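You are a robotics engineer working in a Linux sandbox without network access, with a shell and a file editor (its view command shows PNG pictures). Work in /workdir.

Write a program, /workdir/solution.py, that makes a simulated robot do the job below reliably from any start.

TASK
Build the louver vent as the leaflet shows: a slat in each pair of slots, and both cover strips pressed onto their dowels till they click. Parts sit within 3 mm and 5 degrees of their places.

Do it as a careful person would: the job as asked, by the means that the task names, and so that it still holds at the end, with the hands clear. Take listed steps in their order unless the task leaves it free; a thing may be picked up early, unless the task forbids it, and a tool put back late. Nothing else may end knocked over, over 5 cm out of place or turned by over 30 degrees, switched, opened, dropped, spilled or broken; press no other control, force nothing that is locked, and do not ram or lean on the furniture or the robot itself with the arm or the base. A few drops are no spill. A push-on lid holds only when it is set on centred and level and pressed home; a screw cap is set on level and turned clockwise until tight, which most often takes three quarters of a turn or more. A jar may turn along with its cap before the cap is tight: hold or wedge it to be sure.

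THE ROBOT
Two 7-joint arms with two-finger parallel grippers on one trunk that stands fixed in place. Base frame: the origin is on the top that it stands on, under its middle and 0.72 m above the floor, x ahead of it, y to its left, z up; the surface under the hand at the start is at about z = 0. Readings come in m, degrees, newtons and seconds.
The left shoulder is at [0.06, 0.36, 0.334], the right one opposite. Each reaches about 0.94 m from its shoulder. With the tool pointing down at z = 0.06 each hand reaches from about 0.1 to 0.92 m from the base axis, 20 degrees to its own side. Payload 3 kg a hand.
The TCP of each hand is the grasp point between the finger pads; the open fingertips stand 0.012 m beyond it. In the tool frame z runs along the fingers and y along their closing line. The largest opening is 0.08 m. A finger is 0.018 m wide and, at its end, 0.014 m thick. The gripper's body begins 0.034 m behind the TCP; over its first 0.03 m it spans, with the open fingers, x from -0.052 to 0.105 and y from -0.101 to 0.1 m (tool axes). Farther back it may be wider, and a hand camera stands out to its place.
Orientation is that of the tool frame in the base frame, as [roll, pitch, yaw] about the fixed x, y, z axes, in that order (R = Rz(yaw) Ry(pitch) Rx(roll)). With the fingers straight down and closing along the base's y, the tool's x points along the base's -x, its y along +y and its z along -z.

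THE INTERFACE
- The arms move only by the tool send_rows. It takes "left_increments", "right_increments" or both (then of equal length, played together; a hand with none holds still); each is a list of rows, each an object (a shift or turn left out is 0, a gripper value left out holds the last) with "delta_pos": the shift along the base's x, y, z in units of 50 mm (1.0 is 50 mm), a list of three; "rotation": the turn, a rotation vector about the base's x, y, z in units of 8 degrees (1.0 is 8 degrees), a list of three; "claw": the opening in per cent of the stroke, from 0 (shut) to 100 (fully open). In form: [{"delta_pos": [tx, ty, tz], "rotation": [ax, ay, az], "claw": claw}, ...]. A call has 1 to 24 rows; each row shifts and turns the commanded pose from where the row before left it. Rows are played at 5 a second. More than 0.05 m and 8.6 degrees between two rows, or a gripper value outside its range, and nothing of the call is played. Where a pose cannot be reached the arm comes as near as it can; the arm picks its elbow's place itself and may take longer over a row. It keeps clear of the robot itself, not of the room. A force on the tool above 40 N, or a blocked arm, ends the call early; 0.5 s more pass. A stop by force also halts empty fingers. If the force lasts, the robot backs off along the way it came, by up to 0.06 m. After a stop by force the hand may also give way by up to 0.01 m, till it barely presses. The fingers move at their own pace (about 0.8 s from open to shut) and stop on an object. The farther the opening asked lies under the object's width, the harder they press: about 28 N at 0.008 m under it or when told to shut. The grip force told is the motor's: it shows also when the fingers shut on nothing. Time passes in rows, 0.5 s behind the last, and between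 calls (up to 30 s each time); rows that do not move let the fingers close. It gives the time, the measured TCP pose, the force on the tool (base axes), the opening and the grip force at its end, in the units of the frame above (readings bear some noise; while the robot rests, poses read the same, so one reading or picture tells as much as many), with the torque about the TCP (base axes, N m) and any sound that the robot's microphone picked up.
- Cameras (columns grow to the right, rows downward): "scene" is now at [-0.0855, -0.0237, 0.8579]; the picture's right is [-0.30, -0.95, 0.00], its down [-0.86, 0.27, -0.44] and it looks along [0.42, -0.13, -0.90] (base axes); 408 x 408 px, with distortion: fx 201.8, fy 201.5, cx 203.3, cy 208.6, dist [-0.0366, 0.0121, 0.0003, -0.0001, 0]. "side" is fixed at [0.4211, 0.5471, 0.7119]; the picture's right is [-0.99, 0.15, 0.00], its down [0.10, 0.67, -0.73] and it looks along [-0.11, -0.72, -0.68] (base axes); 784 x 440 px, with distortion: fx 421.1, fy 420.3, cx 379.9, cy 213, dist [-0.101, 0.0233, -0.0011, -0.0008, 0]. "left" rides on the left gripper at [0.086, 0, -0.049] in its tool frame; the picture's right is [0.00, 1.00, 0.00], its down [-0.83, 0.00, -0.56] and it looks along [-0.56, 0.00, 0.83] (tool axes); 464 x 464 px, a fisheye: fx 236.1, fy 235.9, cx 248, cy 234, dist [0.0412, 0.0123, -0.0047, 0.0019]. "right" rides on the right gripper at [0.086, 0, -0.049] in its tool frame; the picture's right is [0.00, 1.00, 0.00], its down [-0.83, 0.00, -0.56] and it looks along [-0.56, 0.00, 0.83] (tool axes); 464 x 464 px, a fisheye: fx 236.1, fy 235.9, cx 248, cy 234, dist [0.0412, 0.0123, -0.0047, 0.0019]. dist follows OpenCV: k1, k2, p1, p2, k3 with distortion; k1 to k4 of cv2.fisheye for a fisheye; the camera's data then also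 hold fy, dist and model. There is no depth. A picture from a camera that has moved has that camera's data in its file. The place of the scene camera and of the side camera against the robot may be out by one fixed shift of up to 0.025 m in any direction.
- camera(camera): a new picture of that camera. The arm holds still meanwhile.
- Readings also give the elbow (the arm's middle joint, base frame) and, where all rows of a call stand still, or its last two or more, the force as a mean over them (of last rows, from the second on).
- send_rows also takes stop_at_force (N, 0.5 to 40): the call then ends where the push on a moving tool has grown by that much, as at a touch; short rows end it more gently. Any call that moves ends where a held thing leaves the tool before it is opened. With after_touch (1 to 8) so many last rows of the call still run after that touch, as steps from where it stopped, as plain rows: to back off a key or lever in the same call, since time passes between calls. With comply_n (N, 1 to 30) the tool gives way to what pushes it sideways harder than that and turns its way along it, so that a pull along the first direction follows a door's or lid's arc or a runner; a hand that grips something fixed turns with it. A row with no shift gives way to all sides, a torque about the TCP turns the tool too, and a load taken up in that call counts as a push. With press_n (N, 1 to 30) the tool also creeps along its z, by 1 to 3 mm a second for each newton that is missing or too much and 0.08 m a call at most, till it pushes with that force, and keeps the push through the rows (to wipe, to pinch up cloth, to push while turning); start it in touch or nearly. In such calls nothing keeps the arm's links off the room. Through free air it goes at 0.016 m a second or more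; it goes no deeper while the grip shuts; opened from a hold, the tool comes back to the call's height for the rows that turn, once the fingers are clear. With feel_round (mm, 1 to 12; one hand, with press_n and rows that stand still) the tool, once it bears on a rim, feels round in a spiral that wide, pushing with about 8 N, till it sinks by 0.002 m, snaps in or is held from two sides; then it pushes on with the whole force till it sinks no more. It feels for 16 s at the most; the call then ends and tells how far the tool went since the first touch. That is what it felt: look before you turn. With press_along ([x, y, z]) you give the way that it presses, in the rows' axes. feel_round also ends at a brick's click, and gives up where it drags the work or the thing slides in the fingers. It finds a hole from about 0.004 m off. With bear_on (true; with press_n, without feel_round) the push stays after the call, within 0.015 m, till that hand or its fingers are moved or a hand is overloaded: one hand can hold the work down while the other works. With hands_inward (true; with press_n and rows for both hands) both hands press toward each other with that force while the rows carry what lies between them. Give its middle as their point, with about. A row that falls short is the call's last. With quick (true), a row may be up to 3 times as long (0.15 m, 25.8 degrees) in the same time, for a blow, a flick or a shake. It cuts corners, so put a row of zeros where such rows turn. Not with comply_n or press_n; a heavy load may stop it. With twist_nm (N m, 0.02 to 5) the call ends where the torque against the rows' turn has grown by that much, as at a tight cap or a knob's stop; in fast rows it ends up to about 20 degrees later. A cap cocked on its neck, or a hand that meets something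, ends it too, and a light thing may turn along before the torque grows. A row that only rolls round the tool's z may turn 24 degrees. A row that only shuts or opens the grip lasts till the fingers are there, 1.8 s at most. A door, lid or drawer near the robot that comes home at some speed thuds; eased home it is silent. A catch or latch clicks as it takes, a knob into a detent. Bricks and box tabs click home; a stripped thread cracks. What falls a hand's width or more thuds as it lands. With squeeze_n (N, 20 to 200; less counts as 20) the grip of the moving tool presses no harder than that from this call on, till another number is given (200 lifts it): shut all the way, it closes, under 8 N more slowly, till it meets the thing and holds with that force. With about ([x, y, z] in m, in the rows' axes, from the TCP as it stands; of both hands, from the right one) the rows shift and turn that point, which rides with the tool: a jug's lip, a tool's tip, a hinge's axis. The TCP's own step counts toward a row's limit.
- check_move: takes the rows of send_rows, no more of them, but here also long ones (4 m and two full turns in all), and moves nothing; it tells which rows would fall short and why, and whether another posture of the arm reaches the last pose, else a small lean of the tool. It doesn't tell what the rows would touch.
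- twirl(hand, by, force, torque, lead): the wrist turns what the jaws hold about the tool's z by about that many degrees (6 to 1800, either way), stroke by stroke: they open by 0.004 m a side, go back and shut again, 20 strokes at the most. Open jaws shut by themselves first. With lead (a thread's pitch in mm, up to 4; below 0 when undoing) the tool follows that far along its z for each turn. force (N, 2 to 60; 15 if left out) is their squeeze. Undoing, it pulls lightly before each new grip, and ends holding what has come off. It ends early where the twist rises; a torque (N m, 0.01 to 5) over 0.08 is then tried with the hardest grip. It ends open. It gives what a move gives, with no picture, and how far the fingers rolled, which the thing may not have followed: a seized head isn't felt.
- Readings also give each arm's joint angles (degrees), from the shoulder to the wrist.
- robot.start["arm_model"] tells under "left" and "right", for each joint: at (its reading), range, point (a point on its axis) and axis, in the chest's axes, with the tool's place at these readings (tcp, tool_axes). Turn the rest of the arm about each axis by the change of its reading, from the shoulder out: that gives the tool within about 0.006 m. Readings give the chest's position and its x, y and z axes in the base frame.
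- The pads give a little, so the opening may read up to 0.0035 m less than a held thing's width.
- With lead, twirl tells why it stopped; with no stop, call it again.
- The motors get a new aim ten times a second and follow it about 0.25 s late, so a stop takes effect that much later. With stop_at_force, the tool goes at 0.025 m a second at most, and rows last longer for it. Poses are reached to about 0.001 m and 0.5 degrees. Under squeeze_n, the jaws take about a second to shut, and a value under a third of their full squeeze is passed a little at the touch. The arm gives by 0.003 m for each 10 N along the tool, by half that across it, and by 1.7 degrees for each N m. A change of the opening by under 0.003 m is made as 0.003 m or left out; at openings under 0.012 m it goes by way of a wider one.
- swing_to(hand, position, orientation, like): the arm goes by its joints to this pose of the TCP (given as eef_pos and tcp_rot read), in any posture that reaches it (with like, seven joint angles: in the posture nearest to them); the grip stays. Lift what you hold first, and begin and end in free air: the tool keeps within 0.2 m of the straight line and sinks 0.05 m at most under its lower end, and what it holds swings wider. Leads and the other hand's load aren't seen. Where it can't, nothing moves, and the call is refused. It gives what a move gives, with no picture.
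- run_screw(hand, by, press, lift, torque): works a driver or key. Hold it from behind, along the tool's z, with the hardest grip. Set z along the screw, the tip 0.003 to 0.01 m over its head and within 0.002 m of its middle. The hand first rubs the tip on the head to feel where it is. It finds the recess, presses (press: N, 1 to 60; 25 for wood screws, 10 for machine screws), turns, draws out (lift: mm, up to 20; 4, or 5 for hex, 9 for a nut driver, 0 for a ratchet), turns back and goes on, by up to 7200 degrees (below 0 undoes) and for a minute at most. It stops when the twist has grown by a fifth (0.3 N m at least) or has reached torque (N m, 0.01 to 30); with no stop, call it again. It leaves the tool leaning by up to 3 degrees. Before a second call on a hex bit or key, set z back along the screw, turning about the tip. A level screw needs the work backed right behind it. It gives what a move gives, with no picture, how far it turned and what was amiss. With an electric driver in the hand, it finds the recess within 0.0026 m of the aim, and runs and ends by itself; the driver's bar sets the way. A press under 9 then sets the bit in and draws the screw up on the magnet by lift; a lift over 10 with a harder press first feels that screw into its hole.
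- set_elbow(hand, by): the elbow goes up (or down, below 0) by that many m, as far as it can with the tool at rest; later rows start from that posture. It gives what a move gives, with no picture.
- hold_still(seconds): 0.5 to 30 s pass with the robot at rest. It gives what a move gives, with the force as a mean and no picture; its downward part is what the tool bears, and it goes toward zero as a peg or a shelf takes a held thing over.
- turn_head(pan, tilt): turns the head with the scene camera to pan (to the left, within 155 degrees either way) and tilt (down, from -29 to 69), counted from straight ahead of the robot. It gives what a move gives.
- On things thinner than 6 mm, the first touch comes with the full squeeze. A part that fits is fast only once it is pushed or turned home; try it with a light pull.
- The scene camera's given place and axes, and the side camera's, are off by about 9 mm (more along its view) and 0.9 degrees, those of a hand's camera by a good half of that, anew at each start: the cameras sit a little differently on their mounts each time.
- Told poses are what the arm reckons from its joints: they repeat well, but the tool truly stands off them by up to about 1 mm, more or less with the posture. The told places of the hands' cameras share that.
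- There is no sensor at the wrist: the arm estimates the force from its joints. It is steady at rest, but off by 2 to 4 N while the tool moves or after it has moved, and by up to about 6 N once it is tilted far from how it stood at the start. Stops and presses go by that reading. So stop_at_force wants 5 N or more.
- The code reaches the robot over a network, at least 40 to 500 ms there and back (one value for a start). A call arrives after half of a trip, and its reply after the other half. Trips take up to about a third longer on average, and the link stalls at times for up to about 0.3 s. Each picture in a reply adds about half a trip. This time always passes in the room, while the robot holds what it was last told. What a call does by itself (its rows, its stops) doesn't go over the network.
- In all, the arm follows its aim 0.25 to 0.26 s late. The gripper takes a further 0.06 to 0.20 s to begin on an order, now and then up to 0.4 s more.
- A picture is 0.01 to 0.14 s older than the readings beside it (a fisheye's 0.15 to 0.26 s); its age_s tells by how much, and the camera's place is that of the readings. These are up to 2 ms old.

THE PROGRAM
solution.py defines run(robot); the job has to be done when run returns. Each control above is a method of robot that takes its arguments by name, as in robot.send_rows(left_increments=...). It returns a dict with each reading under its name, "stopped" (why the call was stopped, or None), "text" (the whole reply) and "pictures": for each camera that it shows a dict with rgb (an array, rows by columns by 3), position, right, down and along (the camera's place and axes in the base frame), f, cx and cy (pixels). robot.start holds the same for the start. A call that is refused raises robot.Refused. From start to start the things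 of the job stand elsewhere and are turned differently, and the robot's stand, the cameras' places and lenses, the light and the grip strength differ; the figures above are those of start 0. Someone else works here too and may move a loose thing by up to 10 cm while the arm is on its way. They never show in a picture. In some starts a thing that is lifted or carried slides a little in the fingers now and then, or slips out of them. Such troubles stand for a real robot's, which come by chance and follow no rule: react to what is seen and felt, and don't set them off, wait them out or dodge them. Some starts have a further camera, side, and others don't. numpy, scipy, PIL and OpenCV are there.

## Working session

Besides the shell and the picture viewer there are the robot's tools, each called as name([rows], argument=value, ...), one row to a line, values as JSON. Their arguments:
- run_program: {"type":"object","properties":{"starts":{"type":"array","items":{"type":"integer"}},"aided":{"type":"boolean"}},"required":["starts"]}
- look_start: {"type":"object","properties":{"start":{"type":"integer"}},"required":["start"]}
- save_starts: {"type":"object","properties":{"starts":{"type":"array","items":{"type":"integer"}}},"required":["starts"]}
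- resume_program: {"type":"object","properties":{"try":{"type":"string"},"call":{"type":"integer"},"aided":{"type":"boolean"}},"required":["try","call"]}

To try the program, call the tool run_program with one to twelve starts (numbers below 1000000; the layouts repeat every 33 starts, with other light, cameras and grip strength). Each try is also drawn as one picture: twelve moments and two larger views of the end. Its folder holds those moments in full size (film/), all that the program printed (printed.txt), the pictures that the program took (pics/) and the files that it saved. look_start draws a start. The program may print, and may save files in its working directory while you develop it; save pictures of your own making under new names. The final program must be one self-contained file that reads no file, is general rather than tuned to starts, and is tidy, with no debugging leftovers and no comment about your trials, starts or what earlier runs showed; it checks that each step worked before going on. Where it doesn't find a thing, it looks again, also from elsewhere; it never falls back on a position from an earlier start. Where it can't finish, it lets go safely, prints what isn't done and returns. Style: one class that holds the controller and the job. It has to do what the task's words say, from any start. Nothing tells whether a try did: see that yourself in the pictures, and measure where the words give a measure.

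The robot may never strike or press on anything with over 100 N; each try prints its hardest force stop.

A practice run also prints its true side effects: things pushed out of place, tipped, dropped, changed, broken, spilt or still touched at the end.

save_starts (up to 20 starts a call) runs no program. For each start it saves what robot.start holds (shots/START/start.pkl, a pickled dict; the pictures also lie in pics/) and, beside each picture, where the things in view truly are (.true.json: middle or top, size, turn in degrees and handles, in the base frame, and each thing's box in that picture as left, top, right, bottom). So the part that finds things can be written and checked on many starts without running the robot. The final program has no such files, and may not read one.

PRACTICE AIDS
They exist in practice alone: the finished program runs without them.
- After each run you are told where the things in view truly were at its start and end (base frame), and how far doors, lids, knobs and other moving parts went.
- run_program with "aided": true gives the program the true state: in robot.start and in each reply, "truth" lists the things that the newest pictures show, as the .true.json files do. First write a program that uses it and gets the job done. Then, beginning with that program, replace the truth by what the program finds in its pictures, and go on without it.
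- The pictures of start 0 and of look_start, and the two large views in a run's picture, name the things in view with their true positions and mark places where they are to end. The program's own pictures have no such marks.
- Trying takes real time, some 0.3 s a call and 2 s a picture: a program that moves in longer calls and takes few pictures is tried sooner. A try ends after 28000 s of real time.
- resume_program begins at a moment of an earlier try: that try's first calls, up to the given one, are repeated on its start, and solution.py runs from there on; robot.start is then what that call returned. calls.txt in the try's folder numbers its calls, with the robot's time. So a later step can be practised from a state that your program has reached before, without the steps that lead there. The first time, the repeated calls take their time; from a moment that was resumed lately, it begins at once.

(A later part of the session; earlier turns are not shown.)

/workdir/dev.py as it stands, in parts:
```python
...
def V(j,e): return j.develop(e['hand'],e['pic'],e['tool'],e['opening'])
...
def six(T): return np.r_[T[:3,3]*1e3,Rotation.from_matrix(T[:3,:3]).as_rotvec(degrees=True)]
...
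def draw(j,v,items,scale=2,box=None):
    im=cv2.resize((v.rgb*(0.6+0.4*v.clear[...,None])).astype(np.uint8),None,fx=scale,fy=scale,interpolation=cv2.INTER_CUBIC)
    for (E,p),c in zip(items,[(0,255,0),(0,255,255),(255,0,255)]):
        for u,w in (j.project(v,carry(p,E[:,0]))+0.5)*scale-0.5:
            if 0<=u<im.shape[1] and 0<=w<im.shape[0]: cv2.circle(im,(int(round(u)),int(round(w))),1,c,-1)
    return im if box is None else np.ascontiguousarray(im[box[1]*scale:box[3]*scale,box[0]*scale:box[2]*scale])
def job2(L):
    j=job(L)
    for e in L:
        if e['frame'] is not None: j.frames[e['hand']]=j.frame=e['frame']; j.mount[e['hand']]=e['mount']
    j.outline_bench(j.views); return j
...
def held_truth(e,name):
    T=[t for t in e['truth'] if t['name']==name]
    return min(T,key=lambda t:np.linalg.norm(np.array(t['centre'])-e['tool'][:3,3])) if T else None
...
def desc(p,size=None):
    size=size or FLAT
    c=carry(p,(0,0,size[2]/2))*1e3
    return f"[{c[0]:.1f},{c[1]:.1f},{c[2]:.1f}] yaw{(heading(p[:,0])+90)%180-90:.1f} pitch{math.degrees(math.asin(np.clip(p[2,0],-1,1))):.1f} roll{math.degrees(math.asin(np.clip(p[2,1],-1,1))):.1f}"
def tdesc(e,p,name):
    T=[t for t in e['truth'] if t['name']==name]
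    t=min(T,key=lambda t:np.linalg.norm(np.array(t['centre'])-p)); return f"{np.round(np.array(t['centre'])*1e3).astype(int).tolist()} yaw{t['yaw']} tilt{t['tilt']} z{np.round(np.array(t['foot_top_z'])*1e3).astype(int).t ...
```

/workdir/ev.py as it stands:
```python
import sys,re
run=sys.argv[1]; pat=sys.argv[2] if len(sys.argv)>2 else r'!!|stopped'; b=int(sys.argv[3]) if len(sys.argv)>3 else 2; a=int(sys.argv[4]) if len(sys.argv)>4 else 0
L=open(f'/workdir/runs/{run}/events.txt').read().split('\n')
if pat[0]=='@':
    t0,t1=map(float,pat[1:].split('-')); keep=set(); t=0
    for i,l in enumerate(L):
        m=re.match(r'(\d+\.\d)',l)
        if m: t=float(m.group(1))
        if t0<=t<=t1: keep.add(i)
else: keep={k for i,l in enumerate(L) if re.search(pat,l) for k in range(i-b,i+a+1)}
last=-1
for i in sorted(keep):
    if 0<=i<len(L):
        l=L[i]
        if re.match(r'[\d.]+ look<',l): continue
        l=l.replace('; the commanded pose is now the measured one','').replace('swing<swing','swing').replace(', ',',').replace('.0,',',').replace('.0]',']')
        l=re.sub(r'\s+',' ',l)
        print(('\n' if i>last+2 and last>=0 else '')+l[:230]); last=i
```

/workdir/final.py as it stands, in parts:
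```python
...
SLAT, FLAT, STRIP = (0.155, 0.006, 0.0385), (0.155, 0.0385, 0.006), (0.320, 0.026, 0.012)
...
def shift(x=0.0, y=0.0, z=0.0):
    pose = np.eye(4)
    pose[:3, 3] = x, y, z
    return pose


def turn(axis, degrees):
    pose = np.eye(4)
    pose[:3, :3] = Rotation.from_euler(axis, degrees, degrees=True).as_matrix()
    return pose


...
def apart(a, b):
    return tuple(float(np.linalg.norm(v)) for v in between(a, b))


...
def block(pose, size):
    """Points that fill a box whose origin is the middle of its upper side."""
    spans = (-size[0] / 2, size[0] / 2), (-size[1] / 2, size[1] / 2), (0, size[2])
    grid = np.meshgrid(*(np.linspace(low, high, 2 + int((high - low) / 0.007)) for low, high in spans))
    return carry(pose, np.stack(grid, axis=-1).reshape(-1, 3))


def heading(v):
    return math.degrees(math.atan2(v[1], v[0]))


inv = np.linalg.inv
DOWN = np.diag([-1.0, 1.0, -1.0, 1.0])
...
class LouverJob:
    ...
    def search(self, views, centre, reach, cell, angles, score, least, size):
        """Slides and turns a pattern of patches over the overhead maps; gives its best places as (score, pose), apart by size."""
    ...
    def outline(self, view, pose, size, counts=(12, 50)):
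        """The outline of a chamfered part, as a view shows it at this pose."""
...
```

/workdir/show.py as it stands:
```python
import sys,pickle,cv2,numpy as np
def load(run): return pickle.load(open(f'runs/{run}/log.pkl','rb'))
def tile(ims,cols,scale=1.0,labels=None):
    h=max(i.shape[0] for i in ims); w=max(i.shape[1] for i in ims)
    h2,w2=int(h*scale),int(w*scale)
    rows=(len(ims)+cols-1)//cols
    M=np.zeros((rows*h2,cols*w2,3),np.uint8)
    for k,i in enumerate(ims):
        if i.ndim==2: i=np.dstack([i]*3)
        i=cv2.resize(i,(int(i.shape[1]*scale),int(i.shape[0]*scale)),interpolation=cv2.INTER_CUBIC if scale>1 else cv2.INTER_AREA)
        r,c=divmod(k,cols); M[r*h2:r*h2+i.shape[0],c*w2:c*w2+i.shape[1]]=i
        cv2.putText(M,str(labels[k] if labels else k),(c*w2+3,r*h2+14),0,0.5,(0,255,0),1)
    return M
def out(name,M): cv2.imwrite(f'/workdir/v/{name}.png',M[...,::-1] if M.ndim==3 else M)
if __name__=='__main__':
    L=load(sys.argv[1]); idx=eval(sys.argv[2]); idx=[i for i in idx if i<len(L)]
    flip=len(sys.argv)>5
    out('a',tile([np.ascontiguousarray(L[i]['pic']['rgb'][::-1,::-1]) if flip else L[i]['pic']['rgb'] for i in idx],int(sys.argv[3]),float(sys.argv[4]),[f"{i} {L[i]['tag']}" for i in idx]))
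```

```bash
cd /workdir && cat > q7.py <<'E'
from dev import *
ims=[]
for a in sys.argv[1:]:
    run,k=a.split(':'); k=int(k); L=load(run); j=job2(L); e=L[k]; v=V(j,e)
    t=held_truth(e,'louver slat'); P=shift(*t['centre'][:2],t['centre'][2]+0.0193)@turn('z',t['yaw']+90)@turn('x',180)
    f=j.search([v],P[:3,3],0.02,0.001,heading(P[:,0])+np.arange(-9,10,1.5),j.slat_score,0.2,(0.13,0.025))
    print(a,e['tag'],np.round(e['tool'][:3,3]*1e3),round(heading(e['tool'][:,0])),tdesc(e,e['tool'][:3,3],'louver slat'),[(round(s,2),desc(p@DOWN,SLAT)) for s,p in f])
    ims.append(draw(j,v,[(j.outline(v,P,SLAT),P)],1))
out('a',tile(ims,3))
E
python3 q7.py 032_start8:14 032_start14:19 032_start17:52 032_start17:63 032_start17:74 032_start17:79
```

```text
032_start8:14 fetch [ 325. -391.   88.] 39 [346, -388, 31] yaw-111.0 tilt0 z[12, 51] [(1.12, '[347.4,-384.3,31.0] yaw-21.0 pitch0.0 roll0.0')]
032_start14:19 fetch [396. 138.  87.] 180 [397, 227, 31] yaw-50.0 tilt0 z[12, 51] [(1.29, '[393.0,222.4,31.0] yaw40.0 pitch0.0 roll0.0')]
032_start17:52 fetch [337. 341.  87.] -99 [328, 398, 31] yaw-80.0 tilt0 z[12, 51] [(0.87, '[330.3,396.4,31.0] yaw10.0 pitch0.0 roll0.0')]
032_start17:63 fetch [348. 338.  88.] -108 [328, 398, 31] yaw-80.0 tilt0 z[12, 51] [(1.18, '[328.5,395.0,31.0] yaw10.0 pitch0.0 roll0.0')]
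032_start17:74 fetch [318. 339.  88.] -99 [328, 398, 31] yaw-80.0 tilt0 z[12, 51] [(0.73, '[324.6,394.4,31.0] yaw10.0 pitch0.0 roll0.0')]
032_start17:79 fetch [350. 348.  88.] -108 [328, 398, 31] yaw-80.0 tilt0 z[12, 51] [(1.21, '[326.6,394.7,31.0] yaw10.0 pitch0.0 roll0.0')]
```

View /workdir/v/a.png

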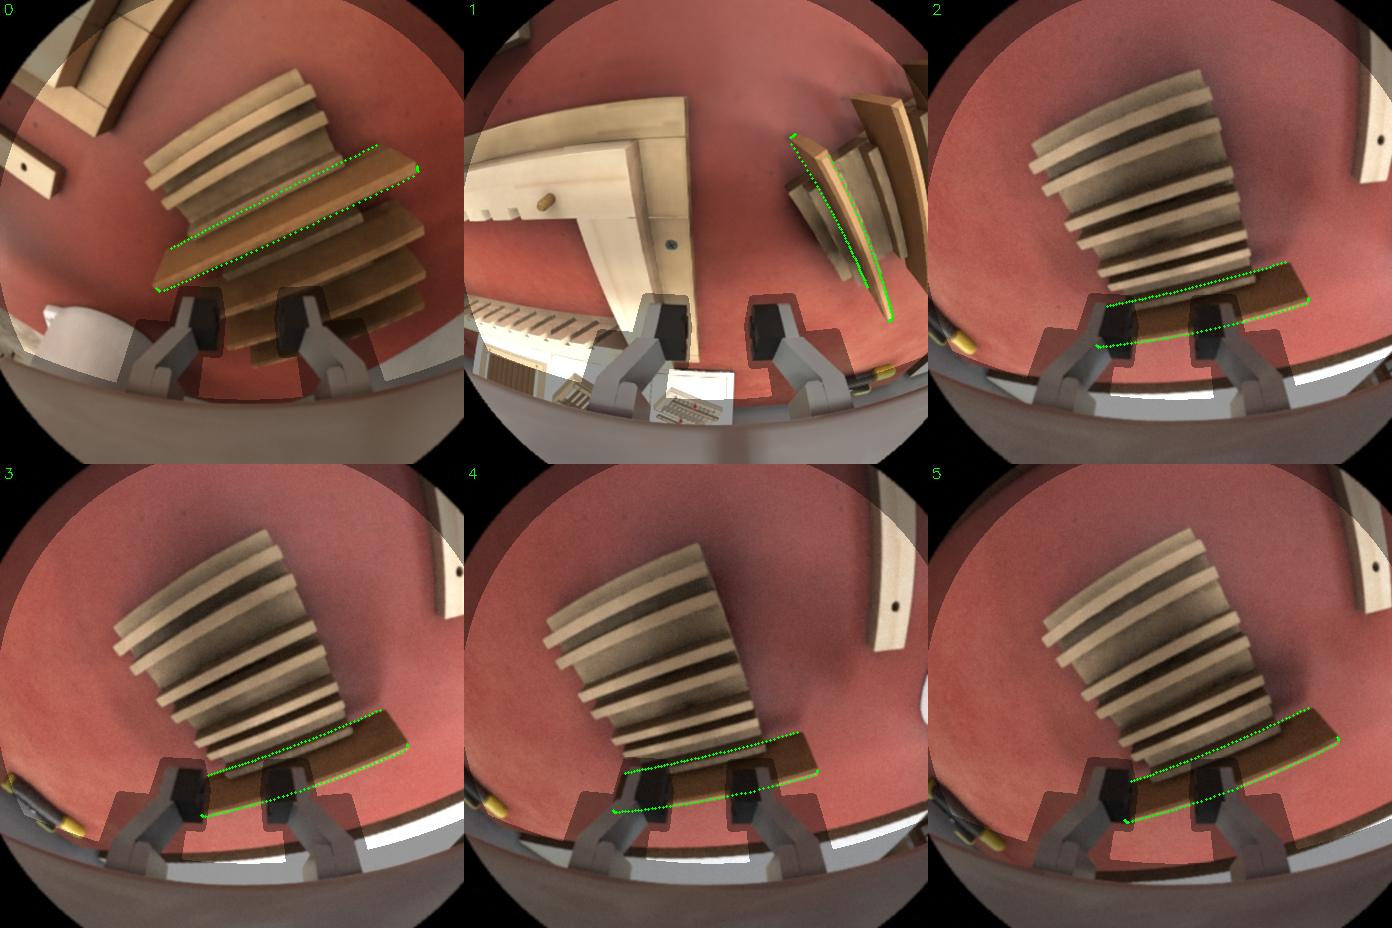

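```bash
cd /workdir && python3 ev.py 032_start14 @58-72 | cut -c1-190; grep -E "end_shift|entered" runs/032_start14/events.txt | grep -v look | tr -s ' ' | tr '\n' ';' | cut -c1-2500
```

```text
58.1 move<withdraw<bring r [413.5,-389.7,104.6] [180,-6,157.8] F=[0.4,-1.1,-2.2] o=0.0053 q=[-4,-1,-1,161,4,26,14] 
59.9 move<sweep<<genexpr> r [454.1,-287.7,105.4] [150.7,-5.1,-177.5] F=[-0.1,-2.5,-1.4] o=0.0053 q=[-2,7,5,150,49,40,-41] 
61.1 move<sweep<<genexpr> r [453.8,-221.6,104.7] [150.8,-5.1,-177.5] F=[-0.3,-2,-1.9] o=0.0053 q=[4,8,10,149,54,36,-36] 
62.0 move<bring<insert_slat r [453.7,-221.9,85.8] [150.8,-5.1,-177.5] F=[-0.4,-1.5,0.6] o=0.0053 q=[3,11,10,148,57,34,-39] 
62.8 look#11 present right
 fit n=112 met=0.89 [-0.3 0.2 -0.4] [-0. 0.2 0.3]
 fit n=112 met=0.90 [0. 0. 0.1] [-0. -0. 0.]
 end_shift [-0.3 0.6 -0.6]
 fit n=390 met=0.99 [ 0. 0.1 -0.2] [-0.2 0. -0. ]
64.2 move<settle<insert_slat r [454.1,-226.9,72.1] [150.8,-5.2,-177.5] F=[-0.1,-1.5,-0.1] o=0.0053 q=[3,14,10,147,58,33,-42] 
65.4 move<settle<insert_slat r [454.5,-226.8,71.7] [150.8,-5.2,-177] F=[-0.1,-1.9,0.1] o=0.0053 q=[3,14,10,147,58,33,-42] 
66.5 move<settle<insert_slat r [453.8,-226.9,71.9] [150.8,-5.2,-177] F=[0.5,-1.7,1.1] o=0.0053 q=[3,14,10,147,58,33,-42] 
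67.7 move<settle<insert_slat r [454.3,-225.9,72.1] [150.8,-5.2,-177] F=[0.7,-2,0.3] o=0.0053 q=[3,14,10,147,58,33,-42] 
69.1 move<insert_slat<build_slats r [454.9,-220,60.5] [150.9,-4.9,-177.1] F=[0.6,-2,0.1] o=0.0053 q=[3,16,11,146,60,31,-43] 
 entered: short [-0.2 0.5 -0.1]
69.9 look#12 entered right
 fit n=112 met=0.50 [ 2.5 -0. -0.3] [-0.1 0.5 0.1]
 fit n=112 met=0.67 [ 0.1 -0. 0.1] [-0. 0.1 0. ]
 fit n=112 met=0.50 [ 2.5 -0. -0.3] [-0.1 0.5 0.1]
 end_shift [ 2.4 0.1 -1.5]
!! entered x
 end_shift [-0.3 0.6 -0.6]; entered: short [-0.2 0.5 -0.1]; end_shift [ 2.4 0.1 -1.5];!! entered x; end_shift [-0.7 0.4 -1.7]; entered: short [-0.1 0.9 -1.4]; end_shift [3. 0.1 1.5];!! entered x; end_shift [-0.6 0.5 -0.9]; entered: short [ 0.1 1.1 -1.1]; end_shift [2.6 0.2 0.4];!! entered x; end_shift [-0.6 0.5 -1.6]; entered: short [-0.6 0.9 -1.3]; end_shift [3.1 0.4 0.4];!! entered x; end_shift [0.4 0.7 0.8]; entered: short [ 0.5 -0.1 -0.3]; end_shift [ 2.1 -0.1 -0.9]; end_shift [-0.4 0.4 -0.8]; entered: short [-0.2 0.9 -1.4]; end_shift [0.5 0.2 1.5]; end_shift [-0. 0.4 -0.6]; entered: short [-0.3 -0.2 -1.1]; end_shift [0.9 0.2 0.9]; end_shift [0. 0.6 0.4]; entered: short [-0.1 -0.4 -0.1]; end_shift [0.1 0.1 0.3]; end_shift [0.6 0.7 0.7]; entered: short [-0.6 -0.3 -0.4]; end_shift [ 0.6 -0. -0.2]; end_shift [0.3 0.7 0.7]; entered: short [-0.2 0.5 -0.4]; end_shift [-0.3 -0.1 -1.1]; end_shift [-0.6 0.4 -1.4]; entered: short [-0.5 1.2 -0.8]; end_shift [ 0. 0. -0.3]; end_shift [-0.4 0.6 -0.2]; entered: short [-0.1 -0.7 -0.3]; end_shift [-0. 0.1 -0.3]; end_shift [-0.2 0.6 -1.4]; entered: short [-0.2 0.8 -0.3]; end_shift [ 0. 0. -0.1];
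```

```bash
cd /workdir && cat > q8.py <<'E'
from dev import *
ims=[]
for a in sys.argv[1:]:
    run,k=a.split(':'); k=int(k); L=load(run); j=job2(L); e=L[k]; v=V(j,e)
    E,p0,p1,met=e['fits'][0]
    t=held_truth(e,'louver slat')
    print(a,e['tag'],met,desc(p0,SLAT),desc(p1,SLAT),np.round(np.array(t['centre'])*1e3,1))
    im=draw(j,v,[(E,p0),(E,p1)],4,(170,20,330,200)); ims.append(im)
out('a',tile(ims,2))
E
python3 q8.py 032_start14:11 032_start14:12 032_start14:24 032_start14:55
```

```text
032_start14:11 present 0.890625 [443.8,-214.2,71.4] yaw-0.4 pitch-0.0 roll29.1 [444.0,-214.2,71.9] yaw-0.5 pitch0.3 roll29.1 [ 444. -214.   72.]
032_start14:12 entered 0.5 [445.1,-212.0,46.6] yaw-0.1 pitch-0.0 roll29.0 [442.5,-212.2,46.9] yaw-0.0 pitch0.5 roll29.1 [ 445. -212.   47.]
032_start14:24 entered 0.75 [444.7,-212.4,47.6] yaw-0.1 pitch0.4 roll28.9 [441.7,-211.5,46.3] yaw-0.0 pitch0.6 roll28.9 [ 445. -212.   46.]
032_start14:55 entered 0.796875 [444.5,-185.0,47.2] yaw-0.2 pitch0.2 roll30.1 [443.9,-184.2,46.0] yaw-0.1 pitch0.4 roll30.1 [ 445. -185.   46.]
```

View /workdir/v/a.png

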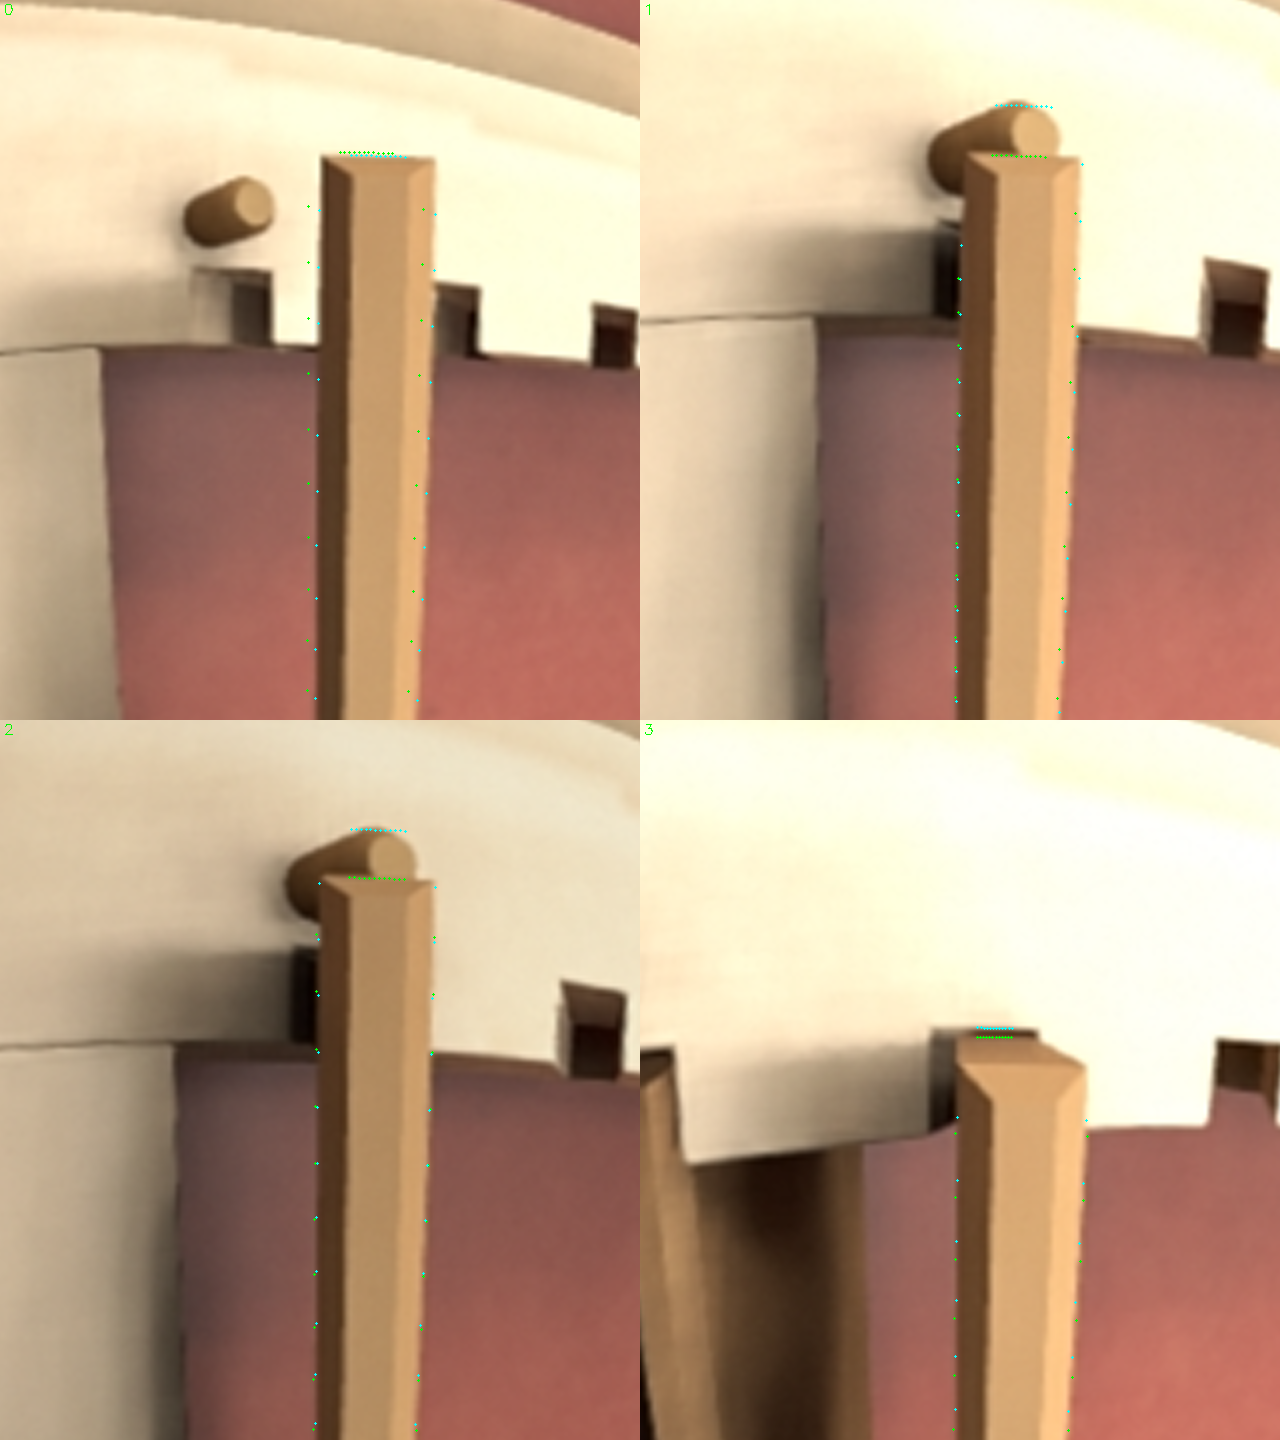

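```bash
cd /workdir && python3 ev.py 032_start8 @388-412 | cut -c1-170; echo; python3 ev.py 032_start8 @476-486 | cut -c1-170; echo;  python3 ev.py 032_start17 @412-439 | cut -c1-170
```

```text
388.9 move<settle<take r [335.6,-469.4,67.9] [-179.9,-17.8,158.7] F=[0.3,-0.2,1.6] o=0.0259 q=[-20,4,-1,162,0,32,0] 
390.3 move<settle<take r [335.7,-469.4,68.5] [-179.9,-17.8,158.7] F=[1.1,0.5,1.1] o=0.0259 q=[-20,4,-1,162,0,32,0] 
391.8 move<settle<take r [335.4,-468.8,69] [179.9,-18.1,159.2] F=[0.2,-0.4,0.8] o=0.0259 q=[-20,3,-1,162,0,32,-1] 
393.6 move<take<fetch r [335.7,-469,47.8] [179.9,-18.1,159.1] F=[0.9,-0.3,1.5] o=0.0259 q=[-20,8,-1,161,0,28,-1] 
394.9 grip<take<fetch r [335.6,-469,47.9] [179.9,-18.1,159.1] F=[0.9,-0.5,1.6] o=0.0053 q=[-20,8,-1,161,0,28,-1] 
396.7 move<take<fetch r [335.2,-468.8,67.2] [179.9,-18.1,159.2] F=[-0.2,0.2,-0.8] o=0.0049 q=[-20,4,-1,162,0,32,-1] 
398.1 move<withdraw<bring r [335.3,-468.9,105.1] [179.9,-18.1,159.2] F=[-0.5,0.2,0.1] o=0.0049 q=[-20,-4,-2,163,0,40,0] 
400.7 move<sweep<<genexpr> r [473.1,-287.8,104.9] [152.9,-16.1,-171.9] F=[0.1,-0.5,-0.4] o=0.0049 q=[-9,13,11,139,30,50,-26] 
403.3 move<sweep<<genexpr> r [473.8,-22.1,105.3] [152.9,-16.1,-171.9] F=[0.5,0,-0.3] o=0.0049 q=[10,24,23,127,36,40,-2] 
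404.4 move<bring<insert_slat r [473.5,-21.8,87.6] [152.9,-16.1,-171.9] F=[0.4,0.7,0.3] o=0.0049 q=[8,27,25,127,35,37,-3] 
405.4 look#43 present right
 fit n=112 met=0.95 [-1.2 0.3 4.7] [-0. -1.3 0.2]
 fit n=112 met=0.96 [0.2 0. 0.4] [-0. -0. -0.]
 end_shift [-1.1 0.6 6.9]
407.1 move<withdraw<bring r [445,-23.1,105.3] [153,-16.1,-171.9] F=[0.3,0.3,-0.4] o=0.0049 q=[8,21,27,132,38,37,-3] 
411.2 move<sweep<<genexpr> r [334.2,-468.8,105.1] [180,-19.5,158.9] F=[0.8,1.2,-0.2] o=0.0049 q=[-21,-4,-1,162,0,42,0] 

476.9 move<sweep<<genexpr> r [474.3,-22.4,105.3] [152.8,-16,-172] F=[-0.4,-1.9,1.6] o=0.0053 q=[10,24,23,127,36,40,-3] 
478.0 move<bring<insert_slat r [474.6,-22.3,87.7] [152.8,-16,-172.1] F=[0.1,-0.5,1.2] o=0.0053 q=[10,26,23,127,36,38,-4] 
479.0 look#51 present right
 fit n=112 met=0.96 [-0.9 0.3 3.7] [-0. -1.5 0.1]
 fit n=112 met=0.96 [ 0.2 -0. 0.3] [-0. -0.1 0. ]
 end_shift [-0.8 0.5 6. ]
480.7 move<withdraw<bring r [444.8,-22.9,104.7] [152.8,-16,-172] F=[0.4,-0.7,-0.7] o=0.0053 q=[10,21,25,132,39,37,-4] 
484.9 move<sweep<<genexpr> r [334.4,-469.6,105.5] [-179.8,-19.7,159.9] F=[-0.3,-0.3,0.7] o=0.0053 q=[-19,-4,-3,162,-1,42,0] 
486.0 move<bring<lay_down r [334.5,-469.5,86.3] [-179.9,-19.7,159.9] F=[-1.3,-1.1,0.6] o=0.0053 q=[-19,0,-3,162,-1,38,-1] 

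412.3 grip<take<fetch r [319.1,395.9,47.6] [-179.9,-5.9,10.3] F=[0.8,0.3,1.2] o=0.0053 q=[71,70,3,49,-9,58,-114] 
414.3 move<take<fetch r [318.8,396.3,67.9] [-179.9,-5.9,10.3] F=[1.1,0.9,-0.2] o=0.0053 q=[71,68,3,50,-9,59,-114] 
415.8 move<withdraw<bring r [318.8,396.2,105.2] [-179.9,-5.9,10.3] F=[1.2,0.1,-0.1] o=0.0053 q=[70,64,3,52,-9,62,-114] 
421.4 move<sweep<<genexpr> r [428.4,231,105.4] [156.4,-5.4,-139.5] F=[0.5,0.9,0] o=0.005 q=[60,43,-8,90,38,53,-10] 
423.6 move<sweep<<genexpr> r [455.1,181.3,105.9] [151,-5.2,-176.7] F=[0.3,-0.4,-0.6] o=0.005 q=[58,35,-6,108,58,30,2] 
425.5 move<sweep<<genexpr> r [455,52.3,105] [151,-5.3,-177.2] F=[1.7,0.6,-0.2] o=0.005 q=[51,23,-7,126,66,30,-14] 
426.6 move<bring<insert_slat r [455.3,52.3,86.6] [151,-5.2,-177.2] F=[1.2,1,-0.2] o=0.005 q=[50,26,-6,125,68,29,-17] 
427.7 look#43 present right
 fit n=112 met=0.88 [1. 0.4 4.6] [ 0.2 -0.6 0.1]
 fit n=112 met=0.90 [ 0.1 -0. 0.5] [ 0. -0.1 -0. ]
 end_shift [1.1 0.6 6.1]
429.6 move<withdraw<bring r [444.6,52.2,105.6] [151,-5.2,-177.2] F=[1.3,-1.3,-0.7] o=0.005 q=[51,22,-6,128,66,29,-15] 
435.4 move<sweep<<genexpr> r [340.5,335.5,104.9] [174.1,-6.7,-27.2] F=[0.5,0.1,-0.2] o=0.0047 q=[69,57,1,62,-8,68,-80] 
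437.5 move<sweep<<genexpr> r [318.3,396.4,105.3] [179.9,-6.9,10.2] F=[2,0.5,-0.7] o=0.0047 q=[68,64,8,53,-15,61,-112] 
438.7 move<bring<lay_down r [318.3,396.2,87.7] [179.8,-6.9,10.1] F=[1.5,0.1,-0.2] o=0.0047 q=[68,65,8,52,-15,60,-112] 
```

```bash
cd /workdir && cat > q9.py <<'E'
from dev import *
for run in sorted(os.listdir('runs')):
    if int(run[:3])<22 or not os.path.exists(f'runs/{run}/log.pkl'): continue
    L=load(run)
    for k,e in enumerate(L):
        if e['tag']=='present' and e['fits'] and len(e['fits'][0][0])==112 and e['opening']<0.01 and e.get('truth'):
            F=[f for f in e['fits'] if len(f[0])==112]; p0=F[0][1]; b=max(F[1::2],key=lambda f:f[3]); p1=b[2]
            d=inv(p0)@p1
            if np.linalg.norm(d[:3,3])>0.003 or apart(p0,p1)[1]>2:
                t=held_truth(e,'louver slat'); z=block(p1,SLAT)[:,2]*1e3
                print(run,k,f"met{b[3]:.2f}",six(d).round(1),'depth',round(inv(inv(e['tool'])@p1)[2,3]*1e3,1),desc(p1,SLAT)[:22],f"z{z.min():.1f},{z.max():.1f}",'|',tdesc(e,e['tool'][:3,3],'louver slat'))
E
python3 q9.py
```

```text
032_start11 39 met0.85 [ 1.3 -0.7  4.3  0.2  0.1 -0.4] depth -1.3 [443.3,33.8,67.6] yaw0 z49.3,85.8 | [444, 35, 67] yaw-90.0 tilt30 z[49, 85]
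032_start11 43 met0.96 [ 0.5 -0.2  3.9  0.  -0.2  0.1] depth -0.9 [445.0,61.3,68.1] yaw- z49.8,86.5 | [445, 61, 69] yaw-90.0 tilt29 z[49, 89]
032_start17 15 met0.95 [-0.2  0.2  3.2  0.1  0.  -0. ] depth -0.2 [445.5,-134.8,68.8] ya z50.5,87.0 | [446, -136, 71] yaw-90.0 tilt30 z[52, 89]
032_start17 35 met0.94 [-0.   0.3  4.5  0.1  0.1  0.1] depth -1.5 [445.0,6.0,67.7] yaw0. z49.0,86.3 | [445, 6, 68] yaw-90.0 tilt30 z[50, 87]
032_start17 43 met0.90 [ 1.1  0.4  5.   0.2 -0.8  0.1] depth -1.9 [444.1,62.5,67.7] yaw- z48.5,86.8 | [444, 62, 68] yaw90.0 tilt29 z[46, 90]
032_start8 11 met0.86 [ 0.8 -0.8  4.5  0.  -0.  -0.1] depth -1.5 [446.3,-211.3,67.5] ya z49.2,85.8 | [446, -212, 67] yaw-90.0 tilt30 z[49, 86]
032_start8 43 met0.96 [-1.1  0.4  5.1 -0.  -1.3  0.2] depth -1.7 [454.9,-12.6,68.5] yaw z48.3,88.6 | [455, -13, 69] yaw-90.0 tilt26 z[48, 89]
032_start8 51 met0.96 [-0.7  0.3  3.9 -0.  -1.6  0.2] depth -0.4 [455.6,-13.2,69.7] yaw z49.1,90.2 | [455, -14, 71] yaw-90.0 tilt26 z[47, 94]
```

```bash
cd /workdir && python3 ev.py 032_start14 @661-700 | cut -c1-200; echo; python3 ev.py 032_start17 @768-786 | cut -c1-200; grep -i -A12 'truly\|side eff' runs/032_start14/printed.txt | head -30
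```

```text
661.3 grip<fetch<fetch_strip l [339.7,360.3,499.6] [179.9,-19.9,-180] F=[-0.1,0.3,-0.8] o=0.0346 q=[0,-36,0,125,0,110,0] 
662.3 move<withdraw<park r [445.5,32.7,124.4] [150.8,-4.2,-177.4] F=[1.7,-1.1,-1.9] o=0.0124 q=[16,20,28,133,51,20,-7] 
665.2 swing<park<travel r [339.7,-359.9,499.9] [-179.9,-19.7,179.8] F=[0.3,-1.2,-1.3] o=0.0124 q=[-1,-36,0,125,0,110,0] 
667.8 swing<travel<fetch l [262.8,-83,124.2] [-180,0,92] F=[0.2,0.4,-1.3] o=0.0346 q=[66,11,0,140,0,29,-23] 
669.0 move<travel<fetch l [262.7,-83.9,73.4] [-180,0.1,92] F=[-0.3,0.7,-0.3] o=0.0346 q=[65,19,0,139,0,22,-23] 
669.8 look#85 fetch left
 fit n=144 met=1.00 [-1.3 -0.4 0.2] [-0. -0. 0.]
670.8 move<take<fetch l [262.9,-81,73.3] [-180,0.1,92] F=[-0.5,0.1,-0.1] o=0.0346 q=[65,19,0,140,0,21,-23] 
672.9 move<take<fetch l [262.7,-80.8,33.9] [-180,0.1,92] F=[-1.4,0,-0.6] o=0.0346 q=[65,25,0,138,0,16,-23] 
674.1 move<settle<take l [262.7,-80.8,34.1] [-180,0.1,92] F=[-0.3,-1,-1.6] o=0.0346 q=[65,25,0,138,0,16,-23] 
675.5 move<take<fetch l [262.9,-80.9,24.3] [-180,0.1,92] F=[0.6,-0.3,0.4] o=0.0344 q=[65,27,0,138,0,15,-22] ["stopped in row 4 (left hand): the force on the tool changed by as much as was asked; the c
676.5 move<take<fetch l [262.2,-80.1,53.6] [-180,0.1,92] F=[0.9,-0.8,-0.8] o=0.0346 q=[65,22,1,139,0,19,-22] 
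!! take x
677.4 grip<fetch<fetch_strip l [262.2,-80.3,53.6] [-180,0.1,92] F=[0.8,-0.7,-0.7] o=0.0346 q=[65,22,1,139,0,19,-22] 
678.8 move<withdraw<travel l [262.5,-80.3,125.1] [-180,0.1,92] F=[-1.2,-0.4,0.8] o=0.0346 q=[64,11,2,141,0,28,-22] 
679.6 swing<travel<fetch l [262.3,-63.5,124.9] [180,0.2,92] F=[1.5,-0.2,0.2] o=0.0346 q=[63,9,1,144,0,28,-23] 
680.8 move<travel<fetch l [262,-63.4,73.3] [180,0.1,92] F=[-0.6,0.8,0.2] o=0.0346 q=[63,17,2,143,-1,20,-23] 
681.6 look#86 fetch left
!! locate_strip x
682.9 move<withdraw<park l [261.8,-63.1,125.6] [180,0.1,92] F=[-0.7,-0.6,-1.2] o=0.0346 q=[62,9,2,144,-1,28,-23] 
685.6 swing<park<survey l [339.7,360.2,500.2] [180,-20,180] F=[0.5,-1.6,-0.3] o=0.0346 q=[0,-35,0,125,0,110,0] 
686.4 look#87 survey left
687.3 look#88 survey right
689.4 grip<fetch<fetch_strip l [339.8,360.1,500.2] [-180,-20.2,180] F=[0.6,-1.6,-0.3] o=0.0346 q=[0,-35,0,125,0,110,0] 
692.0 swing<travel<fetch l [249,17.2,125.1] [-179.9,-10.1,67.9] F=[0.5,-0.3,-2.5] o=0.0346 q=[55,1,7,153,-14,34,-37] 
693.5 move<travel<fetch l [164,17,75.2] [-179.8,-10.1,68] F=[0.5,0.6,-0.5] o=0.0346 q=[67,6,6,158,-16,25,-24] 
694.3 look#89 fetch left
 fit n=144 met=0.98 [-2.1 -0.4 0.1] [-0. -0. -0.5]
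695.3 move<take<fetch l [161.7,17.6,75.3] [-179.9,-10,68.5] F=[1.9,0.3,-0.3] o=0.0346 q=[67,6,6,158,-16,25,-23] 
697.5 move<take<fetch l [161.9,18.2,35.3] [-179.8,-10.1,68.5] F=[0.8,0.4,-0.5] o=0.0346 q=[68,15,4,156,-23,19,-18] 
698.7 move<settle<take l [161.9,18.5,36] [-179.8,-10,68.5] F=[0.8,0.6,-1.5] o=0.0346 q=[68,14,4,156,-23,19,-18] 

768.4 grip<fetch<fetch_strip r [445.2,81.2,125.4] [149.2,0.2,179.9] F=[2.6,0.1,-0.4] o=0.0341 q=[5,28,44,132,32,6,11] 
771.3 swing<travel<fetch r [219,113.9,125.2] [-179.9,0.2,-87.9] F=[0.3,1,0.6] o=0.0341 q=[69,12,2,138,-1,30,-20] 
772.9 move<travel<fetch r [196.2,113.7,73.4] [180,0,-88.1] F=[1.8,0.6,0.9] o=0.0341 q=[70,20,3,138,-3,22,-16] 
774.0 look#86 fetch right
 fit n=144 met=0.50 [ 1.8 0.8 -0.1] [ 0. -0. -0.1]
775.8 move<take<fetch r [194.2,114.4,73.4] [-180,0,-88.9] F=[1.4,1.5,0.2] o=0.0341 q=[71,20,3,138,-3,22,-15] 
778.2 move<take<fetch r [194.7,114.9,34.1] [-180,0,-88.9] F=[0.7,0.7,0.2] o=0.0341 q=[71,26,3,137,-4,18,-14] 
779.7 move<settle<take r [194.6,115,34.4] [-180,0,-88.9] F=[1.4,0.2,0.6] o=0.0341 q=[71,26,3,137,-4,18,-14] 
781.5 move<take<fetch r [194.5,114.1,24.1] [179.9,0,-88.9] F=[0.7,0.8,1] o=0.0344 q=[71,27,3,136,-4,16,-14] ["stopped in row 5 (right hand): the force on the tool changed by as much as was asked; the 
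782.8 move<take<fetch r [194.3,113.9,54.1] [-180,0.1,-88.9] F=[1.4,0.6,0.9] o=0.0341 q=[70,22,3,138,-4,20,-14] 
!! take x
784.4 grip<fetch<fetch_strip l [339.7,360,500] [180,-20,179.8] F=[0.4,-0.2,0.4] o=0.0341 q=[0,-35,0,125,0,110,0] 
```

```bash
cd /workdir && cat > q10.py <<'E'
from dev import *
ims=[]
for a in sys.argv[1:]:
    run,k=a.split(':'); k=int(k); L=load(run); j=job2(L); e=L[k]; v=V(j,e)
    print(a,e['tag'],np.round(e['tool'][:3,3]*1e3),[(np.round(np.array(t['centre'])*1e3).tolist(),t['yaw']) for t in e['truth'] if t['name']=='cover strip'],[desc(f[2],STRIP) for f in e['fits'][:1]])
    ims.append(draw(j,v,[(f[0],f[2]) for f in e['fits'][:1]],1))
    if a==sys.argv[1] or k==0: print([(np.round(np.array(t['centre'])*1e3).tolist(),t['yaw']) for t in L[0]['truth'] if t['name']=='cover strip'])
out('a',tile(ims,3))
E
python3 q10.py 032_start14:85 032_start14:86 032_start14:87 032_start17:86 032_start17:87 032_start17:0
```

```text
032_start14:85 fetch [263. -83.  73.] [([130.0, -61.0, 6.0], 68.0), ([264.0, -130.0, 6.0], -88.0)] ['[264.2,-130.6,5.8] yaw-88.0 pitch-0.0 roll0.0']
[([130.0, -61.0, 6.0], 68.0), ([264.0, -130.0, 6.0], -88.0)]
032_start14:86 fetch [262. -63.  73.] [([130.0, -61.0, 6.0], 68.0), ([287.0, -84.0, 6.0], -88.0)] []
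032_start14:87 survey [340. 360. 500.] [([130.0, -61.0, 6.0], 68.0), ([287.0, -84.0, 6.0], -88.0)] []
032_start17:86 fetch [196. 114.  74.] [([193.0, 165.0, 6.0], -89.0), ([224.0, -179.0, 6.0], -89.0)] ['[193.4,164.6,6.1] yaw-88.9 pitch-0.0 roll-0.0']
032_start17:87 fetch [ 224. -130.   74.] [([151.0, 113.0, 6.0], -87.0), ([224.0, -179.0, 6.0], -89.0)] ['[224.1,-179.6,5.8] yaw-89.1 pitch-0.0 roll0.0']
032_start17:0 survey [340. 360. 499.] [([193.0, 165.0, 6.0], -89.0), ([224.0, -179.0, 6.0], -89.0)] []
[([193.0, 165.0, 6.0], -89.0), ([224.0, -179.0, 6.0], -89.0)]
```

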